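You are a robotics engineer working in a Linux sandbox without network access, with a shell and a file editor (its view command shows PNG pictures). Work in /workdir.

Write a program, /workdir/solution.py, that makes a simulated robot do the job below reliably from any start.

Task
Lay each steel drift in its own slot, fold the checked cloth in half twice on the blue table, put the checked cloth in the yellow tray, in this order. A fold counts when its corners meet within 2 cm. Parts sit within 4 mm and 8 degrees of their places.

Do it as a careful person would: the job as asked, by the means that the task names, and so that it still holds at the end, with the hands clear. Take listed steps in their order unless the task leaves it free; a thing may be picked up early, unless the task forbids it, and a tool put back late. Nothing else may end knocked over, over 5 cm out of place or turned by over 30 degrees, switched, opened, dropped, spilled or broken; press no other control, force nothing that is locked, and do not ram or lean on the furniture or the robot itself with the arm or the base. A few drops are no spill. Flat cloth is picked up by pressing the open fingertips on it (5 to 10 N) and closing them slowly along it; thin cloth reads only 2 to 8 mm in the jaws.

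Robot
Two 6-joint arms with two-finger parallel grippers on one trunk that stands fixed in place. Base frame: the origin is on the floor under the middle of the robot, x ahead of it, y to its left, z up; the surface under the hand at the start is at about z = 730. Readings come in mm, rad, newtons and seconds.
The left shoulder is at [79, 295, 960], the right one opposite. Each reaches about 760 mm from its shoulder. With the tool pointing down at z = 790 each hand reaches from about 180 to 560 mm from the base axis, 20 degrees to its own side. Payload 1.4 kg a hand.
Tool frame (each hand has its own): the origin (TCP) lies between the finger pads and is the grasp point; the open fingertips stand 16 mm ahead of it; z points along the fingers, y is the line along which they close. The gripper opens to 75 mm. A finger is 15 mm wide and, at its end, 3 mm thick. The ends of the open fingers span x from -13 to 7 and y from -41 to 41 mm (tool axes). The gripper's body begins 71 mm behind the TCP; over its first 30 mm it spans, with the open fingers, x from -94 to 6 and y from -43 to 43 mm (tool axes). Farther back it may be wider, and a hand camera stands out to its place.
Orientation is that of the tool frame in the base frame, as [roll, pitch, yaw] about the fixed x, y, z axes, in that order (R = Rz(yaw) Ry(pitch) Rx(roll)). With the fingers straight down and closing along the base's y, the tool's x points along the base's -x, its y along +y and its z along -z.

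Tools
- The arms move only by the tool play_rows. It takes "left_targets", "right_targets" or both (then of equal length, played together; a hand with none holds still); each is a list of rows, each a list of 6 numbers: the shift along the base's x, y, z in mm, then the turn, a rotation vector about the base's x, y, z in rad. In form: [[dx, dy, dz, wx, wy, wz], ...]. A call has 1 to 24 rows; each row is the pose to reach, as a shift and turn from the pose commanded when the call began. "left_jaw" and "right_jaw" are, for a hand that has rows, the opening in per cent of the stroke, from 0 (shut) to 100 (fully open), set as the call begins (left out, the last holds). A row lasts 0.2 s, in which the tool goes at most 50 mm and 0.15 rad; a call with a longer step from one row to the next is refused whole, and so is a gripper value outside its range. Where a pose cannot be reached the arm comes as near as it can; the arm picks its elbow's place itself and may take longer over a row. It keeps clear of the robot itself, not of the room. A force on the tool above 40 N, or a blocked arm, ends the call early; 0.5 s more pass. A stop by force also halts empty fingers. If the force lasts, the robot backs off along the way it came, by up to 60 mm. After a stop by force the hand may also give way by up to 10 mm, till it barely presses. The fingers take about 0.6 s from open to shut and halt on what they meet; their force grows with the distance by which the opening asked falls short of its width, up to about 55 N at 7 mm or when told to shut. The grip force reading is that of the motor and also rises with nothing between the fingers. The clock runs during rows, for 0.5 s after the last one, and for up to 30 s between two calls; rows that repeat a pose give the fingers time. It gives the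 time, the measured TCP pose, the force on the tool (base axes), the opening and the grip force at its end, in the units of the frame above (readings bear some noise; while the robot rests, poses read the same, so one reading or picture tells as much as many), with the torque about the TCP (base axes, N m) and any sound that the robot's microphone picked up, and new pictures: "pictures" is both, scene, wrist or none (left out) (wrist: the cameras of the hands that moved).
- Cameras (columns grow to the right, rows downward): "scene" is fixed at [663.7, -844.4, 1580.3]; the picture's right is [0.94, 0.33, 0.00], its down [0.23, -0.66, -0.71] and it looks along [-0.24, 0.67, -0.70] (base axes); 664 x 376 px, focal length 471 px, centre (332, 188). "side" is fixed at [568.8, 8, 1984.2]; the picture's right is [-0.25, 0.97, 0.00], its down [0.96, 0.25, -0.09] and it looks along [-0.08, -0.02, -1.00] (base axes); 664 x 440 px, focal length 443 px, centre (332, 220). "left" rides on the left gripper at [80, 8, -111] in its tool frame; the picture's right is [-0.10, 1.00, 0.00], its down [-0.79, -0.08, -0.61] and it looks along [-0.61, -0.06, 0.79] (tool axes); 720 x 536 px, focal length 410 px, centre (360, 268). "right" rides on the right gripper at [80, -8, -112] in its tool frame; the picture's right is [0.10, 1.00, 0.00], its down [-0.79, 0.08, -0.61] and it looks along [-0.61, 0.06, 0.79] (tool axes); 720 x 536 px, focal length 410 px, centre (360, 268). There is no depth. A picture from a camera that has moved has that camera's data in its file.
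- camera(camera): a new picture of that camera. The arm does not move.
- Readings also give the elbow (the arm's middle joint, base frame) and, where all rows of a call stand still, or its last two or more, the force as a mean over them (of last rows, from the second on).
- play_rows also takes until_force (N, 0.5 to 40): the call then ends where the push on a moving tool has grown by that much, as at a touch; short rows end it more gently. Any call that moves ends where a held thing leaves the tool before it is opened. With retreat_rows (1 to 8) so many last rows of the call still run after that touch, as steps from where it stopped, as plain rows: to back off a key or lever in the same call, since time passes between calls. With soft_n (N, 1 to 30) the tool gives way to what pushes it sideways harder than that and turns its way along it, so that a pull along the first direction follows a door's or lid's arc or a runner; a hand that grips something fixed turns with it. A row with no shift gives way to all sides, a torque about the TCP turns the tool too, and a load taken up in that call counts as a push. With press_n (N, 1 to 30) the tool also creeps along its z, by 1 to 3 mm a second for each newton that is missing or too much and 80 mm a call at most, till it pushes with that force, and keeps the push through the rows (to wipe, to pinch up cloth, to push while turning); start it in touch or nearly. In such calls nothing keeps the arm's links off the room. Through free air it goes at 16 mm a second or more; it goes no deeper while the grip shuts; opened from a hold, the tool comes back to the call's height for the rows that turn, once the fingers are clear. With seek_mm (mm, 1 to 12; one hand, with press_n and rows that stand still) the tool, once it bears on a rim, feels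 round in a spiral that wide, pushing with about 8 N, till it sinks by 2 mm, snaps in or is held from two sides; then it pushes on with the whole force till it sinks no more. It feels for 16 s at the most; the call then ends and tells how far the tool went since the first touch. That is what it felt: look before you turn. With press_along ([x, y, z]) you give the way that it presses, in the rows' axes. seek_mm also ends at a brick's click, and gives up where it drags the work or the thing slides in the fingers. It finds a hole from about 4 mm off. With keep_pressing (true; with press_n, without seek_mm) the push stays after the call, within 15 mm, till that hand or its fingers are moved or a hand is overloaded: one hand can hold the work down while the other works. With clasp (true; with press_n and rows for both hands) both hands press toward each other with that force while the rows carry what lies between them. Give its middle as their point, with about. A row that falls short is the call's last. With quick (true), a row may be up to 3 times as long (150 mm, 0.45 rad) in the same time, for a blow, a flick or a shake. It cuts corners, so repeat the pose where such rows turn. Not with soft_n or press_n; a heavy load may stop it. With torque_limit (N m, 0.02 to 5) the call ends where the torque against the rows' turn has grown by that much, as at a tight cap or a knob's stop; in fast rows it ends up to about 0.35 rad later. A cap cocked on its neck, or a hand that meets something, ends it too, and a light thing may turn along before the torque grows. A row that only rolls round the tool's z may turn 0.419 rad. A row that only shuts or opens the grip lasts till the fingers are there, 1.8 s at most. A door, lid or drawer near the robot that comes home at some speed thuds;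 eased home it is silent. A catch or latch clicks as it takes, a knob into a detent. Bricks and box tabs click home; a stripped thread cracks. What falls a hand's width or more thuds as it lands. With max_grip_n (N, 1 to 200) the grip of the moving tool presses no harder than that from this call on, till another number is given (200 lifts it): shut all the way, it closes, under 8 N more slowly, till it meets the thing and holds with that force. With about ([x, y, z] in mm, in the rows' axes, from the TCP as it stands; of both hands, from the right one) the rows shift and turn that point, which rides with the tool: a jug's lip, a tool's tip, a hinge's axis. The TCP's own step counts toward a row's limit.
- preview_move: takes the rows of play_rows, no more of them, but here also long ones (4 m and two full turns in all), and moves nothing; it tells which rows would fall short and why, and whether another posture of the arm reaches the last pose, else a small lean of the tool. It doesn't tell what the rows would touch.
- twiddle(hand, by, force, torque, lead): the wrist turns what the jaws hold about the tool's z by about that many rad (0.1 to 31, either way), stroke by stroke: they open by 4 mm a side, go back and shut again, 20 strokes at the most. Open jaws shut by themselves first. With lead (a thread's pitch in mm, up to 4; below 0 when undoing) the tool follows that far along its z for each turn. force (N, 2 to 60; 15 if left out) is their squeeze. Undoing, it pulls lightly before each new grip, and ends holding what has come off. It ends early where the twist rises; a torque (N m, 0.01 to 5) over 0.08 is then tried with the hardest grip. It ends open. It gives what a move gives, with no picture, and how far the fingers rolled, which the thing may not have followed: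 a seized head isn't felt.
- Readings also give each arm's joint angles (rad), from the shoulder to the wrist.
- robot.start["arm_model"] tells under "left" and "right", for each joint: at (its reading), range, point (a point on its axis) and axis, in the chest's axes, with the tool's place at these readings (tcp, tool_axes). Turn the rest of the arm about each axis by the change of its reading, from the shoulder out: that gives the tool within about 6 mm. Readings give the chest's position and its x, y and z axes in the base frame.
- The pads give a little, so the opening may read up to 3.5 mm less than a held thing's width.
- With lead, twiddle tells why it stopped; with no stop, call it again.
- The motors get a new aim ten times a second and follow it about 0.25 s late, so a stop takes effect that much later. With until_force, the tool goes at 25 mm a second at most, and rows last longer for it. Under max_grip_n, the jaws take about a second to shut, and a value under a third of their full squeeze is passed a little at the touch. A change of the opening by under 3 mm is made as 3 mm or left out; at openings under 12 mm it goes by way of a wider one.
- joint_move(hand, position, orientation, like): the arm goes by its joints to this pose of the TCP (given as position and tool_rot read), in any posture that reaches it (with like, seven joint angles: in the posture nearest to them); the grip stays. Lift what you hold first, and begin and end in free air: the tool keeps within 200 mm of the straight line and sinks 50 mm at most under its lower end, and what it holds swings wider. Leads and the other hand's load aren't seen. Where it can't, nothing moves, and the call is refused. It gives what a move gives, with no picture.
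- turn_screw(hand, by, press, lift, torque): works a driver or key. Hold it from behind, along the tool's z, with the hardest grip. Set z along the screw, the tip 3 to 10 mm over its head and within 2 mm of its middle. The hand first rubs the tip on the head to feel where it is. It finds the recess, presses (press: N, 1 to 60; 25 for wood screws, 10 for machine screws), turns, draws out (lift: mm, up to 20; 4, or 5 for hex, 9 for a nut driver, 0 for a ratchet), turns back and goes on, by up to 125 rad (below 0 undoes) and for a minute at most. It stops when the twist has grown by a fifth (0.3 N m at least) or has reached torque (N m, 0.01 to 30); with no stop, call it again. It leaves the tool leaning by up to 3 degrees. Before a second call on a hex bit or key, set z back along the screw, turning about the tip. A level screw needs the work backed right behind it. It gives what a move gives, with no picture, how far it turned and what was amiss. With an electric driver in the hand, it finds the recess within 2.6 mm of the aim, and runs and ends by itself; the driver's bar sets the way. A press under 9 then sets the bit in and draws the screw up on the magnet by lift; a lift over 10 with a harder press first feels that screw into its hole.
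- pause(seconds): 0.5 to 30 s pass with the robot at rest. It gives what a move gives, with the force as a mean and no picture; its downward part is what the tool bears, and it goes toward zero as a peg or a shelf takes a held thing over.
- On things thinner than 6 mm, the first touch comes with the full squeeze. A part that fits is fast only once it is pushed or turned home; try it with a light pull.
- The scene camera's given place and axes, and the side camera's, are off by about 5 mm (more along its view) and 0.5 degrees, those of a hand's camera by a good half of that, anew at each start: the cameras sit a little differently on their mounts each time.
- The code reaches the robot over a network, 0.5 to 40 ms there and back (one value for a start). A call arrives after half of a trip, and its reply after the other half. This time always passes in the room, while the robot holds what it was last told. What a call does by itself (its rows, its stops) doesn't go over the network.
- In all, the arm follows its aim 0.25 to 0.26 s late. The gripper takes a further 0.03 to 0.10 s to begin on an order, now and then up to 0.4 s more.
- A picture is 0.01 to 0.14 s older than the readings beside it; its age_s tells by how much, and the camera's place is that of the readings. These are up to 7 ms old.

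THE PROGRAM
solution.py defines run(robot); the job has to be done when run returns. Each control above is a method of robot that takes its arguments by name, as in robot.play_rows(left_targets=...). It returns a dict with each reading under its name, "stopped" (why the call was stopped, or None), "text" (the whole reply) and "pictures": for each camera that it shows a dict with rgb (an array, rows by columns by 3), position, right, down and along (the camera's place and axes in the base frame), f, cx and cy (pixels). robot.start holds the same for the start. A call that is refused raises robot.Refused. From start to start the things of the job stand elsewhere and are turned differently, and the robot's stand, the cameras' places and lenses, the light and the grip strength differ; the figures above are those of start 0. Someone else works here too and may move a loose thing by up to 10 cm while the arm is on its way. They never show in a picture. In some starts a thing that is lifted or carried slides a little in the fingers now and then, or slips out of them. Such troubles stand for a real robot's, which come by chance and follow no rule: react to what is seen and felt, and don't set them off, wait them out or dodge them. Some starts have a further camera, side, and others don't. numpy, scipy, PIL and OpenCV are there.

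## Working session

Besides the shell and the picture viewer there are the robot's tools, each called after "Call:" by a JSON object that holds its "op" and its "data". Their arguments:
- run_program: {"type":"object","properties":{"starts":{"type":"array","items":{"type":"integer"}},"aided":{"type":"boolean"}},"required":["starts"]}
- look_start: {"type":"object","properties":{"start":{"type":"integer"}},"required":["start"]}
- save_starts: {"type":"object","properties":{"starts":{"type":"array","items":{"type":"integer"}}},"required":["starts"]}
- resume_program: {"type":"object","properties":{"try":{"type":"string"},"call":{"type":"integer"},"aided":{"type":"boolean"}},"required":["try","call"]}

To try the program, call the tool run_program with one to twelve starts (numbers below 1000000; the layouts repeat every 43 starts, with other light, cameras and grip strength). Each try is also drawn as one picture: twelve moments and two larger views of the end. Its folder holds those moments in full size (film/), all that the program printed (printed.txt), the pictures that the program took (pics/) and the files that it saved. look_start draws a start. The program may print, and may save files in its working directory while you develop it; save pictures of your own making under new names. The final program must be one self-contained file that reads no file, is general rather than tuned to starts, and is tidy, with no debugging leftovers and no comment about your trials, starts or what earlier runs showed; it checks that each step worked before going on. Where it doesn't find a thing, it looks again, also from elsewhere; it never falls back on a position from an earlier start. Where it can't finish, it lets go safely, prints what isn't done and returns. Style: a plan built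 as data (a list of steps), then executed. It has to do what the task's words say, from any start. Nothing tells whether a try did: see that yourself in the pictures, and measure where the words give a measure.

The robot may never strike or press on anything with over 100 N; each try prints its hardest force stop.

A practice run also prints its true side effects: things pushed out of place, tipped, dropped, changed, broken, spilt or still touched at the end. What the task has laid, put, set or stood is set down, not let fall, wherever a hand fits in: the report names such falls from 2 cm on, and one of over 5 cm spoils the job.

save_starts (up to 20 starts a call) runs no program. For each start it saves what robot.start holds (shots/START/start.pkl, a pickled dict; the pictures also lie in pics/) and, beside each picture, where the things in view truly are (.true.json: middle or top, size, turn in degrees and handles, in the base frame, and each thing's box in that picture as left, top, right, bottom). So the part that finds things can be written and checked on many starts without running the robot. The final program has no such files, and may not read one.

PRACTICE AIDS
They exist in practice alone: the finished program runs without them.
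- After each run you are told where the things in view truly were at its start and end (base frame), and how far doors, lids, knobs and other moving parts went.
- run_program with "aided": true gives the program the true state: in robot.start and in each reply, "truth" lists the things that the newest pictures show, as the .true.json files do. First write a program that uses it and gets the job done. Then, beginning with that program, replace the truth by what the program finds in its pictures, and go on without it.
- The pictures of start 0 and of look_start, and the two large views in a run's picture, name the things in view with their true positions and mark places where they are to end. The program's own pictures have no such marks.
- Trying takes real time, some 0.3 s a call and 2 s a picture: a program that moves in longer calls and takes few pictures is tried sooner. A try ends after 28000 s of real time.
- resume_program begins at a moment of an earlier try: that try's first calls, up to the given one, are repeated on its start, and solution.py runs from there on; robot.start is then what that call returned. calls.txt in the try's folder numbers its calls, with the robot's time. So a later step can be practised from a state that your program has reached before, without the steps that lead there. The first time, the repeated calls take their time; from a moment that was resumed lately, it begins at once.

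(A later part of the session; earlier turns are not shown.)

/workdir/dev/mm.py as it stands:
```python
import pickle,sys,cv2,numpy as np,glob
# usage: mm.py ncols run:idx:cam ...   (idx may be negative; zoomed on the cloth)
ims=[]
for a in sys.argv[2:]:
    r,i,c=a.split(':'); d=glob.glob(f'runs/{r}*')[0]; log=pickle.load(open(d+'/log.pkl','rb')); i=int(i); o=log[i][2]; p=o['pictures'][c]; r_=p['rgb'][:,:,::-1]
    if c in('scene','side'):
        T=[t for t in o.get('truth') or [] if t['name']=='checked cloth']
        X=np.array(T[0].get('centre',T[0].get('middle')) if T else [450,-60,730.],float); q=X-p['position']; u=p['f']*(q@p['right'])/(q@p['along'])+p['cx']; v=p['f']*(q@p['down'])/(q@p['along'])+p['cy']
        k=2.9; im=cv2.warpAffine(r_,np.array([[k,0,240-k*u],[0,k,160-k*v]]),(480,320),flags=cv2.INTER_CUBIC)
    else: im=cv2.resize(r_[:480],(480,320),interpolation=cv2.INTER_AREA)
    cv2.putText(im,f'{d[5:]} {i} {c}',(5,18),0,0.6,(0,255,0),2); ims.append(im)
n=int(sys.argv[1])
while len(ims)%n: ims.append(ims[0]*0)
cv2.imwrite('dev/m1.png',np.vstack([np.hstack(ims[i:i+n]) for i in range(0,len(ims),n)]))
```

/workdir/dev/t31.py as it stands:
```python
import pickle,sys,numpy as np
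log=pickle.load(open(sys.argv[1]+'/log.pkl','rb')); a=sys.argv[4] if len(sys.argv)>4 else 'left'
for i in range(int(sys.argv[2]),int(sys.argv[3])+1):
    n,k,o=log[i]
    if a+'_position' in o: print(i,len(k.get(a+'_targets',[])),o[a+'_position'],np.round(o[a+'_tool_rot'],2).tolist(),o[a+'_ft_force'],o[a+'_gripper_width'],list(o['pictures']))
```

```bash
cd /workdir; rm -rf sim; python3 dev/mm.py 4 050:12:right 050:12:left 050:15:right 050:15:left 050:12:scene 050:15:scene 050:22:scene 049:34:scene 2>&1 | tail -1; python3 dev/t31.py runs/048_start0 19 23 right;  python3 dev/t31.py runs/048_start0 19 23 left
```

```text
19 6 [471.1, -228.8, 758.9] [-3.13, 0.29, -1.42] [1.3, 1.2, 0.6] 38.1 []
20 6 [466.9, -230.4, 747.5] [3.14, 0.29, -1.43] [-0.8, -0.9, 7.0] 37.8 []
21 8 [469.2, -228.4, 747.7] [-3.14, 0.3, -1.43] [-0.3, 0.3, 8.1] 0.6 []
22 1 [469.2, -228.4, 747.7] [-3.14, 0.3, -1.43] [-1.5, -0.5, 7.2] 0.6 ['scene', 'right', 'left']
23 9 [466.7, -236.4, 773.1] [-3.1, 0.28, -1.42] [0.1, 1.0, 0.4] 0.3 []
19 6 [437.6, 46.3, 757.7] [-3.1, 0.28, 1.71] [-0.2, 0.3, 0.5] 38.1 []
20 6 [434.6, 48.8, 746.4] [-3.09, 0.27, 1.72] [-0.4, 1.3, 8.3] 37.8 []
21 8 [439.9, 46.1, 746.3] [-3.11, 0.28, 1.71] [-1.8, -0.2, 7.0] 2.2 []
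22 1 [439.9, 46.1, 746.3] [-3.11, 0.28, 1.71] [-1.5, 0.3, 7.9] 2.2 ['scene', 'right', 'left']
23 9 [431.4, 55.8, 768.0] [-3.12, 0.26, 1.71] [-0.4, 0.3, 0.3] 2.2 []
```

View /workdir/dev/m1.png

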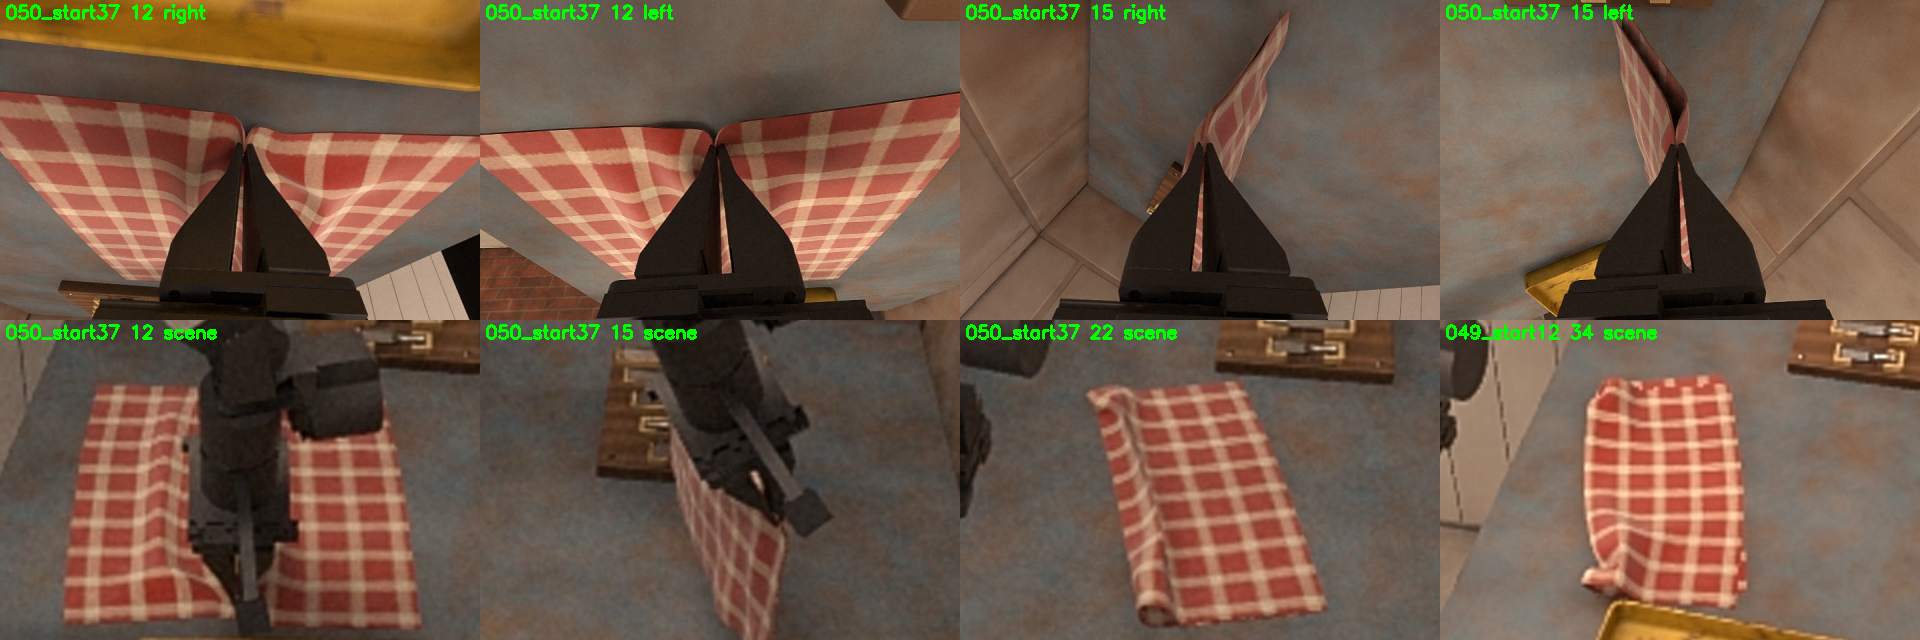

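```bash
cd /workdir; wc -l src/*.py dev/rec.py; cat mk.sh; cat src/10_geom.py src/30_arm.py
```

```text
  230 src/10_geom.py
  124 src/20_table.py
  347 src/30_arm.py
   37 src/40_survey.py
  180 src/50_board.py
  311 src/55_drifts.py
   72 src/60_cloth.py
  141 src/65_fold.py
   80 dev/rec.py
 1522 total
#!/bin/bash
cd /workdir; cat src/[1-6]*.py dev/rec.py $1 > solution.py; python3 -m py_compile solution.py
import copy
import itertools
import re
from collections import namedtuple

import cv2
import numpy as np
from scipy.ndimage import gaussian_filter1d
from scipy.optimize import least_squares
from scipy.spatial.transform import Rotation

TABLE = 730.0
UP = np.array([0.0, 0.0, 1.0])


class Trouble(Exception):
    """A step cannot be finished."""


# ---------------------------------------------------------------- geometry

def rot(vector):
    return cv2.Rodrigues(np.asarray(vector, float))[0]


def rotvec(matrix):
    return Rotation.from_matrix(matrix).as_rotvec()


def norm(v):
    return np.linalg.norm(v, axis=-1)


def unit(v):
    return np.asarray(v, float) / (norm(v)[..., None] + 1e-12)


def heading(v):
    return np.arctan2(v[1], v[0])


def toward(angle):
    return np.array([np.cos(angle), np.sin(angle)])


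def wrap(angle, period=2 * np.pi):
    return (angle + period / 2) % period - period / 2


def at(xy, z):
    return np.array([xy[0], xy[1], z], float)


class Pose:
    """A frame: origin p and axes in the columns of R."""

    def __init__(self, p, R):
        self.p, self.R = np.array(p, float), np.array(R, float)

    def __call__(self, points):
        return np.asarray(points, float) @ self.R.T + self.p

    def __mul__(self, other):
        return Pose(self(other.p), self.R @ other.R)

    def inv(self):
        return Pose(-self.R.T @ self.p, self.R.T)

    def moved(self, step):
        """Shifted by step[:3] and turned by step[3:], both in the outer axes."""
        return Pose(self.p + step[:3], rot(step[3:]) @ self.R)

    def shifted(self, shift):
        return Pose(self.p + shift, self.R)

    def step_to(self, other):
        return np.r_[other.p - self.p, rotvec(other.R @ self.R.T)]

    @property
    def yaw(self):
        return heading(self.R[:, 0])


def flat_pose(p, yaw):
    return Pose(p, rot(UP * yaw))


# ---------------------------------------------------------------- pictures

def blur(image, sigma):
    return cv2.GaussianBlur(image, (0, 0), sigma)


def masked_blur(image, weight, sigma):
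    return blur(image * weight, sigma) / (blur(weight, sigma) + 1e-4)


def disk(radius):
    return cv2.getStructuringElement(cv2.MORPH_ELLIPSE, (2 * radius + 1,) * 2)


def sample(image, uv, border=cv2.BORDER_CONSTANT):
    uv = np.asarray(uv, np.float32)
    out = cv2.remap(image, uv.reshape(len(uv), -1, 2), None, cv2.INTER_LINEAR, borderMode=border)
    return out.reshape(uv.shape[:-1] + image.shape[2:])


def fill(mask, uv, value=1):
    """Paint the convex hull of image points."""
    hull = cv2.convexHull(np.clip(uv * 8, -3e4, 3e4).astype(np.int32).reshape(-1, 2))
    cv2.fillConvexPoly(mask, hull, value, shift=3)
    return mask


class View:
    """A picture with its pinhole camera."""

    def __init__(self, picture):
        u, _, vt = np.linalg.svd(np.array([picture[k] for k in ("right", "down", "along")], float).T)
        self.pose = Pose(picture["position"], u @ vt)
        self.f = picture["f"]
        self.centre = np.array([picture["cx"], picture["cy"]]) - 0.5
        self.rgb = np.asarray(picture["rgb"])[..., :3]
        self.log = np.log(blur(self.rgb.astype(np.float32), 0.7) + 8)
        self.hidden = self.blank()

    def blank(self):
        return np.zeros(self.rgb.shape[:2], np.uint8)

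    def seen_from(self, pose):
        view = copy.copy(self)
        view.pose = pose
        return view

    def project(self, points):
        q = (np.asarray(points, float) - self.pose.p) @ self.pose.R
        return self.f * q[..., :2] / np.maximum(q[..., 2:], 5.0) + self.centre

    def hit(self, uv, z):
        """Where the rays through these pixels meet the level plane at height z."""
        uv = np.asarray(uv, float)
        ray = np.concatenate([(uv - self.centre) / self.f, np.ones(uv.shape[:-1] + (1,))], -1) @ self.pose.R.T
        return self.pose.p + ray * (z - self.pose.p[2]) / np.minimum(ray[..., 2:], -1e-3)

    def shows(self, points, hidden=None):
        free = (self.hidden if hidden is None else hidden) == 0
        return sample(free.astype(np.float32), self.project(points)) > 0.99


# ---------------------------------------------------------------- fitting models to edges

def pieces(a, b, length):
    """The line from a to b, cut into pieces of about this length."""
    t = np.linspace(0, 1, max(1, round(norm(np.subtract(b, a)) / length)) + 1)[:, None]
    points = np.asarray(a) * (1 - t) + np.asarray(b) * t
    return np.stack([points[:-1], points[1:]], 1)


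def normals(segments):
    along = unit(segments[:, 1] - segments[:, 0])
    return np.c_[-along[:, 1], along[:, 0]]


def edge_strength(view, segments, polarity, reach):
    """Contrast (0 to 1) across each segment, at half-pixel offsets along its normal."""
    offsets = np.arange(-2 * reach - 2, 2 * reach + 3) / 2
    t = np.linspace(0.1, 0.9, 7)[None, :, None]
    line = segments[:, None, 0] * (1 - t) + segments[:, None, 1] * t
    uv = line[:, :, None] + offsets[None, None, :, None] * normals(segments)[:, None, None]
    profile = sample(view.log, uv, cv2.BORDER_REPLICATE).mean(1)
    slope = profile[:, 4:] - profile[:, :-4]
    contrast = np.sqrt((slope ** 2).mean(2))
    contrast[slope.mean(2) * polarity[:, None] < 0] = 0
    return contrast / (contrast + 0.08)


def fit_edges(view, outline, place, sigma, rounds=3, search=1.0):
    """Fit a model's edges to a picture.

    outline(x) gives the visible edge pieces and their polarity, place(x, pieces) their pixels;
    x starts at zero with standard deviations sigma. Returns x, its covariance, and the pieces
    with the contrast found on each.
    """
    rng = np.random.default_rng(0)
    sigma = np.asarray(sigma, float)
    x = np.zeros(len(sigma))
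    for turn in range(rounds + 1):
        edges, polarity = outline(x * sigma)
        if len(edges) < 4:
            return x * sigma, np.diag(sigma ** 2), edges, np.zeros(len(edges))
        segments = place(x * sigma, edges)
        n = normals(segments)
        jac = np.stack([((place((x + 0.01 * e) * sigma, edges) - segments).mean(1) * n).sum(1) / 0.01
                        for e in np.eye(len(x))], 1)
        spread = search * 0.35 ** turn if turn < rounds else 0.0
        width = spread * np.median(norm(jac))
        reach = int(np.clip(3 * spread * np.percentile(norm(jac), 90), 4, 60))
        strength = edge_strength(view, segments, polarity, reach)
        weight = np.clip(norm(segments[:, 1] - segments[:, 0]) / 14, 0, 1.5)
        rows = np.arange(len(edges))

        def index(offset):
            return np.clip(np.rint(2 * (offset + reach)).astype(int), 0, 4 * reach)

        step, cloud = np.zeros(len(x)), np.eye(len(x)) * spread ** 2
        for k in range(9 if width > 0.5 else 0):
            soft = gaussian_filter1d(strength ** 2, max(1.0, 0.5 * width * 0.7 ** k), axis=1)
            trials = step + rng.standard_normal((500 if k else 3000, len(x))) @ np.linalg.cholesky(cloud).T
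            trials[0] = step
            score = soft[rows, index(trials @ jac.T)] @ weight - 0.1 * ((x + trials) ** 2).sum(1)
            best = trials[np.argsort(-score)[:25]]
            step = best[0]
            cloud = 1.3 * (best - step).T @ (best - step) / 25 + 1e-9 * np.eye(len(x))
        offsets = np.arange(-2 * reach, 2 * reach + 1) / 2
        for window in (1.5, 1.2, 1.0, 1.0):
            near = np.exp(-0.5 * ((offsets - (jac @ step)[:, None]) / window) ** 2)
            contrast = 0.08 * strength / (1 - strength)
            peak = np.clip((contrast * near).argmax(1), 1, 4 * reach - 1)
            for _ in range(2):
                peak = np.clip(peak + np.sign(contrast[rows, peak + 1] - contrast[rows, peak - 1]).astype(int)
                               * (contrast[rows, peak] < np.maximum(contrast[rows, peak + 1], contrast[rows, peak - 1])),
                               1, 4 * reach - 1)
            a, b, c = (contrast[rows, peak + i] for i in (-1, 0, 1))
            target = offsets[peak] + 0.5 * np.clip((c - a) / (2 * np.maximum(2 * b - a - c, 1e-6)), -1, 1)
            trust = 8 * weight * strength[rows, peak] ** 2 / (1 + ((target - jac @ step) / window) ** 2) ** 2
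            information = jac.T @ (jac * trust[:, None]) + np.eye(len(x))
            step = np.linalg.solve(information, jac.T @ (trust * target) - x)
        x = x + step
    found = strength[rows, index(jac @ step)]
    return x * sigma, np.linalg.inv(information) * np.outer(sigma, sigma), edges, found


# ---------------------------------------------------------------- the arms

STROKE = 75.0
TIP = np.array([0.0, 0.0, 16.0])
FINGER = np.array([[-49.3, 1.89, -34.87], [-5.2, -0.4, 15.4], [5.42, 0.43, 15.76], [6.21, 2.39, 15.83],
                   [6.49, 7.14, -11.96], [7.23, 23.52, -52.97], [4.9, 23.6, -61.3]])
HAND = np.array([[x, y, z] for y in (-1, 1) for x, y, z in (
    (0, 42 * y, 16), (5, 55 * y, -58), (-94, 46 * y, -71), (-94, 46 * y, -110), (100, 32 * y, -100),
    (100, 32 * y, -135), (-85, 38 * y, -200), (-5, 38 * y, -200))])
JOINTS = [0, 1, 3, 4, 5, 6]
JOINT_PLAY = np.array([0.003, 0.011, 0.006, 0.004, 0.004, 0.004])
JOINT_STIFFNESS = np.array([75.0, 75.0, 75.0, 15.0, 15.0, 15.0]) * 1000


def hand_pose(p, yaw=0.0, tilt=0.0):
    """Fingers down, closing across the heading yaw, their tips swung along it by tilt."""
    return Pose(p, rot(UP * yaw) @ rot([0, -tilt, 0]) @ np.diag([-1.0, 1.0, -1.0]))


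def tips_at(p, yaw=0.0, tilt=0.0):
    pose = hand_pose(p, yaw, tilt)
    return pose.shifted(-pose.R @ TIP)


def finger(side, opening):
    return (FINGER + [0, opening / 2, 0]) * [1, side, 1]


def cross_matrix(v):
    return np.array([[0, -v[2], v[1]], [v[2], 0, -v[0]], [-v[1], v[0], 0]])


class Arm:
    """One arm. Its poses are true ones, in the table's frame: the readings are corrected
    by a model of the joints' errors that is learnt from the hand camera's pictures."""

    def __init__(self, name, start):
        self.name, self.side = name, 1 if name == "left" else -1
        model = start["arm_model"][name]
        chest = Pose(start["chest position"], np.array(start["chest axes"]).T)
        self.rest, self.limits = np.array(model["at"])[JOINTS], np.array(model["range"])[JOINTS].T
        self.points, self.axes = chest(model["point"])[JOINTS], unit(np.array(model["axis"])[JOINTS] @ chest.R.T)
        u, _, vt = np.linalg.svd(np.array(model["tool_axes"]).T)
        self.tool = chest * Pose(model["tcp"], u @ vt)
        self.fixes, self.finger_fits, self.load = [], [], 0.0
        self.learn()
        self.take(start)
        self.aim = self.read
        self.drawn_mount = self.mount = self.read.inv() * View(start["pictures"][name]).pose

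    def take(self, reply):
        self.read = Pose(reply[self.name + "_position"],
                         Rotation.from_euler("xyz", reply[self.name + "_tool_rot"]).as_matrix())
        self.q = self.solve(self.read, np.array(reply[self.name + "_joint angles"])[JOINTS])[0]
        self.opening = reply[self.name + "_gripper_width"]
        self.force = np.array(reply[self.name + "_ft_force"])

    def forward(self, q):
        """The tool's pose as it would be read, and its Jacobian."""
        link, points, axes = Pose(np.zeros(3), np.eye(3)), [], []
        for point, axis, angle in zip(self.points, self.axes, q - self.rest):
            points.append(link(point))
            axes.append(link.R @ axis)
            turn = rot(axis * angle)
            link = link * Pose(point - turn @ point, turn)
        tool = link * self.tool
        return tool, np.vstack([np.cross(axes, tool.p - points).T, np.transpose(axes)])

    def solve(self, pose, q, correct=False):
        scale = np.array([1, 1, 1, 200, 200, 200])
        for _ in range(25):
            tool, jac = self.forward(q)
            miss = (tool.moved(self.error(q)) if correct else tool).step_to(pose) * scale
            if norm(miss) < 0.03:
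                break
            jac = jac * scale[:, None]
            step = np.linalg.solve(jac.T @ jac + 30 * np.eye(6), jac.T @ miss)
            q = q + step * min(1, 0.5 / abs(step).max())
            q[2] = max(q[2], 0.1)
        return q, norm(miss)

    def joints_for(self, pose, bend=0.3):
        """Joint readings that truly give this pose, or None if it is out of reach."""
        swing = heading(pose.p - self.points[0])
        twist = wrap(swing - heading(pose.R[:, 1]) + np.pi / 2)
        guess = np.array([-self.side * swing, 0.7, 1.3, 1.1, np.pi / 2, -self.side * twist])
        q, miss = self.solve(pose, guess, True)
        inside = (q > self.limits[0] + 0.05).all() and (q < self.limits[1] - 0.05).all()
        return q if miss < 1 and inside and q[2] > bend and self.clear_of_body(self.forward(q)[0]) else None

    def clear_of_body(self, read):
        """Whether camera and gripper keep off the arm's own foot and the beam that it stands on."""
        camera = [80, 8 * self.side, -111]
        x, y, z = read([camera] + [[0, across, back] for across in (-38, 38) for back in (10, -50, -110)]).T
        beam = np.hypot(np.maximum(x - 160, 0), np.maximum(abs(z - 815) - 20, 0))
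        foot = np.hypot(x - self.points[0][0], y - self.points[0][1]) - 65 + np.maximum(z - 1000, 0)
        return min(beam.min(), foot.min()) > 34

    def bend(self, q, force):
        """How much farther the soft joints must be told to go for the tool to push with this force."""
        return self.forward(q)[1][:3].T @ (force + UP * self.load) / JOINT_STIFFNESS

    def error_terms(self, q):
        """Unit causes of error: those that hold everywhere, and those near this posture only."""
        tool, jac = self.forward(q)
        frame = np.eye(6)
        frame[:3, 3:] = -cross_matrix(tool.p - [500, 0, TABLE])
        growth = np.r_[tool.p - [500, 0, TABLE], 0, 0, 0][:, None]
        return np.hstack([0.04 * jac, 0.04 * jac * jac[2] / 500, frame * [12, 12, 3, 0.006, 0.006, 0.012],
                          0.01 * growth, np.kron(np.diag([2, 0.006]), tool.R)]), 0.003 * jac

    @staticmethod
    def nearness(a, b):
        return np.exp(-((a[:, None] - b[None]) ** 2).sum(2) / 0.6)

    def learn(self):
        """Fit the errors to the pictures so far, as a Gaussian process."""
        fixes = self.fixes[:8] + self.fixes[8:][-24:]
        self.known = np.array([q for q, _, _ in fixes]).reshape(-1, 6)
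        self.wide, self.near = np.zeros((0, 25)), np.zeros((0, 6))
        errors, noise = np.zeros((len(fixes), 6)), np.zeros((6 * len(fixes),) * 2)
        for i, (q, camera, covariance) in enumerate(fixes):
            wide, near = self.error_terms(q)
            self.wide, self.near = np.vstack([self.wide, wide]), np.vstack([self.near, near])
            tool = camera * self.mount.inv()
            errors[i] = self.forward(q)[0].step_to(tool)
            lever = np.eye(6)
            lever[:3, 3:] = -cross_matrix(tool.p - camera.p)
            noise[6 * i:6 * i + 6, 6 * i:6 * i + 6] = (4 * lever @ covariance @ lever.T
                                                       + np.diag([0.4] * 3 + [0.0015] * 3) ** 2)
        local = np.kron(self.nearness(self.known, self.known), np.ones((6, 6))) * (self.near @ self.near.T)
        self.weights = np.linalg.solve(self.wide @ self.wide.T + local + noise, errors.ravel())

    def error(self, q):
        wide, near = self.error_terms(q)
        local = np.repeat(self.nearness(q[None], self.known)[0], 6) * self.weights
        return wide @ (self.wide.T @ self.weights) + near @ (self.near.T @ local)

    @property
    def pose(self):
        return self.read.moved(self.error(self.q))

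    def view(self, picture):
        """This hand's picture, with the gripper marked as hidden."""
        view = View(picture).seen_from(self.mount)
        for side in (-1, 1):
            fill(view.hidden, view.project(np.vstack([finger(side, self.opening),
                                                      [[-45, side * (self.opening / 2 + 30), -62]]])))
        fill(view.hidden, view.project([[x, y, z] for x, z in ((7, -66), (-60, -37), (7, -100))
                                        for y in (-75, 75)]))
        view.hidden = cv2.dilate(view.hidden, disk(4))
        return view.seen_from(self.pose * self.mount)

    def find_mount(self, view):
        """Find how the camera sits on the hand, from the outline of the open fingers."""
        edges, polarity = [], []
        for side in (-1, 1):
            corners = finger(side, self.opening)
            for a, b, count in zip(corners, corners[1:], (4, 1, 1, 3, 4)):
                edges += list(pieces(a, b, norm(b - a) / count))
                polarity += [-side] * count
        edges = np.array(edges)

        def mount(x):
            return self.drawn_mount * Pose(x[:3], rot(x[3:]))

        step, _, _, found = fit_edges(view, lambda x: (edges, np.array(polarity)),
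                                      lambda x, e: view.seen_from(mount(x)).project(e),
                                      [2.5, 2.5, 6] + [0.005] * 3)
        if np.percentile(found, 25) > 0.4:
            self.finger_fits.append(step)
            self.mount = mount(np.median(self.finger_fits, axis=0))


class Rig:
    """The robot: moves its arms in true coordinates and takes located pictures."""

    def __init__(self, robot):
        self.robot = robot
        self.left, self.right = self.arms = [Arm(name, robot.start) for name in ("left", "right")]
        self.table, self.pictures = None, {}

    def play(self, paths, jaw=None, **options):
        """Play poses (as read) for each arm, leaving out any that it falls short of. Returns why it stopped, or None."""
        count = max(len(path) for path in paths.values())
        queue = [{arm: path[min(i, len(path) - 1)] for arm, path in paths.items()} for i in range(count)]
        while queue:
            steps = {arm: arm.aim.step_to(pose) for arm, pose in queue[0].items()}
            longest = max(max(norm(step[:3]) / 48, norm(step[3:]) / 0.145) for step in steps.values())
            parts = int(longest / (3 if options.get("quick") else 1)) + 1
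            rows = [{arm: arm.aim.moved(step * k / parts) for arm, step in steps.items()} for k in range(1, parts)]
            bridge = len(rows)
            rows = (rows + queue)[:24]
            call = {}
            for arm in paths:
                call[arm.name + "_targets"] = [arm.aim.step_to(row[arm]).tolist() for row in rows]
                arm.aim = rows[-1][arm]
                if jaw is not None:
                    call[arm.name + "_jaw"] = float(np.clip(100 * jaw / STROKE, 0, 100))
            reply = self.robot.play_rows(**call, **options)
            self.pictures = reply["pictures"]
            short = re.search(r"out of reach.*?row (\d+)", reply["text"])
            for arm in self.arms:
                arm.take(reply)
                if arm in paths and (reply["stopped"] or short):
                    arm.aim = arm.read
            if reply["stopped"]:
                return reply["stopped"]
            queue = queue[max((int(short[1]) if short else len(rows)) - bridge, 1):]
        return None

    def move(self, goals, pace=35.0, hold=0, force=0.0, **options):
        """Take each arm through its list of true poses, all in step, at pace mm a row, pushing with force."""
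        stops = {}
        for arm, poses in goals.items():
            joints = [arm.joints_for(pose, 0.15) for pose in poses]
            if any(q is None for q in joints):
                raise Trouble(f"a pose is out of the {arm.name} arm's reach")
            stops[arm] = [arm.solve(arm.aim, arm.q)[0]]
            lag = stops[arm][0] - arm.q - arm.bend(arm.q, force)
            for before, q in zip([arm.q] + joints, joints):
                way = np.sign(q - before)
                keep = (abs(q - before) < 0.0015) | ((abs(q - before) < 0.05) & (lag * way > JOINT_PLAY))
                lag = np.where(keep, lag, way * JOINT_PLAY)
                stops[arm].append(q + lag + arm.bend(q, force))
        paths = {arm: [] for arm in goals}
        for leg in range(len(stops[arm]) - 1):
            def between(arm, t):
                return arm.forward(stops[arm][leg] * (1 - t) + stops[arm][leg + 1] * t)[0]

            count = 1
            for arm in goals:
                poses = [between(arm, t) for t in np.linspace(0, 1, 5)]
                steps = np.array([a.step_to(b) for a, b in zip(poses, poses[1:])])
                count = max(count, 4 * norm(steps[:, :3]).max() / pace, 4 * norm(steps[:, 3:]).max() / max(0.13, pace / 380))
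            for arm in goals:
                paths[arm] += [between(arm, t) for t in np.linspace(0, 1, int(np.ceil(count)) + 1)[1:]]
        return self.play({arm: path + path[-1:] * hold for arm, path in paths.items()}, **options)

    def press(self, goals, force, rows=4, **options):
        """Push with this force (a vector) at these poses."""
        paths = {}
        for arm, pose in goals.items():
            q = arm.joints_for(pose, 0.15)
            if q is None:
                raise Trouble(f"a pose is out of the {arm.name} arm's reach")
            friction = JOINT_PLAY * np.clip((arm.bend(q, force) - arm.bend(q, 0)) / 0.01, -1, 1)
            start, end = arm.solve(arm.aim, arm.q)[0], q + arm.bend(q, force) + friction
            paths[arm] = [arm.forward(start + (end - start) * t)[0] for t in np.arange(1, rows + 1) / rows]
        return self.play({arm: path + path[-1:] for arm, path in paths.items()}, **options)

    def overhang(self, pose):
        """How far the hand at this pose is too near the far wall and the left one."""
        return np.maximum(pose(HAND)[:, :2].max(0) - self.table.far_corner + [22, 18], 0)

    def reaches(self, arm, *poses, bend=0.55):
        return all(not self.overhang(pose).any() and arm.joints_for(pose, bend) is not None for pose in poses)

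    def way(self, arm, start, goal):
        """Poses from start to goal that keep the fingers near the straight line and the hand off the walls."""
        a, b = arm.solve(start, arm.q, True)[0], arm.joints_for(goal, 0.15)
        if b is None:
            raise Trouble(f"a pose is out of the {arm.name} arm's reach")
        poses = []
        for t in np.linspace(0, 1, int(max(norm(goal.p - start.p) / 60, abs(b - a).max() / 0.35)) + 2)[1:-1]:
            q = a + (b - a) * t
            swung = arm.forward(q)[0].moved(arm.error(q))
            straight = Pose(start.p + (goal.p - start.p) * t, swung.R)
            choices = [straight, Pose(at(swung.p, straight.p[2]), swung.R)]
            choices += [straight.shifted([out, 0, 0]) for out in (20, 40, 60, 90)]
            choices = [pose.shifted(-at(self.overhang(pose), 0)) for pose in choices]
            poses += [pose for pose in choices if arm.joints_for(pose, 0.2) is not None][:1]
        return poses + [goal]

    def travel(self, arm, *stops, **options):
        poses = [arm.pose]
        for stop in stops:
            poses += self.way(arm, poses[-1], stop)
        return self.move({arm: poses[1:]}, **options)

    def settle(self, goals, within=1.0, tries=3):
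        """Work against the joints' friction till each arm is at its goal."""
        for _ in range(tries):
            misses = {arm: arm.pose.step_to(goal) for arm, goal in goals.items()}
            off = {arm: [goals[arm]] for arm, miss in misses.items()
                   if norm(miss[:3]) > within or norm(miss[3:]) > 0.01 * within}
            if not off:
                return
            self.move(off, hold=1)

    def stay(self, arms, rows, **options):
        return self.play({arm: [arm.aim] * rows for arm in arms}, **options)

    def put_down(self, arm):
        """Lower whatever this hand holds till it rests, let go and rise."""
        if 1 < arm.opening < 25:
            depth = max(arm.pose(TIP)[2] - TABLE - 2, 1)
            self.play({arm: [arm.aim.shifted(-UP * down) for down in np.linspace(0, depth, int(depth / 10) + 2)[1:]]},
                      until_force=12)
            arm.load = 0.0
            self.stay([arm], 4, jaw=35)
            self.play({arm: [arm.aim.shifted(UP * rise) for rise in (15, 35, 60)]})

    def park(self, *arms):
        self.move({arm: [hand_pose([250, arm.side * 340, 930])] for arm in arms})

    def scene(self):
        view = View(self.robot.camera(camera="scene")["pictures"]["scene"])
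        return view.seen_from(self.table.eye) if self.table else view

    def snap(self, arm):
        self.stay([arm], 1, pictures="wrist")
        return arm.view(self.pictures[arm.name])

    def look(self, arm):
        """A picture of this hand's camera, located against the table where that shows."""
        view = self.snap(arm)
        if arm.opening > 70 and len(arm.finger_fits) < 5:
            arm.find_mount(view)
            view = arm.view(self.pictures[arm.name])
        return self.place(arm, arm.q, view)

    def look_at(self, arm, target, focus, yaws=(0.0, -0.5, 0.5, -1.0, 1.0)):
        """Look with the target at the point focus of the tool's frame. None if no such pose is in reach."""
        for tilts in ((0.1, 0.0, 0.2, -0.1), (0.3, -0.2, 0.4, -0.3, 0.5)):
            for yaw in yaws:
                for tilt in tilts:
                    pose = hand_pose(target, yaw, tilt)
                    pose = pose.shifted(-pose.R @ focus)
                    if self.reaches(arm, pose):
                        self.travel(arm, pose, jaw=STROKE)
                        return self.look(arm)
        return None

    def place(self, arm, q, view):
        rough = len(arm.fixes) < 3
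        fix = self.table.locate(view, [30] * 3 + [0.08] * 3 if rough else [6] * 3 + [0.02] * 3)
        if rough and fix and fix.agreement < 0.9:
            fix = self.table.locate(view.seen_from(fix.pose), [30] * 3 + [0.08] * 3)
        view.fix = fix if fix and fix.agreement > 0.82 else None
        if view.fix:
            arm.fixes.append((q, fix.pose, fix.covariance))
            arm.learn()
            view.pose = arm.forward(q)[0].moved(arm.error(q)) * arm.mount
        return view
```

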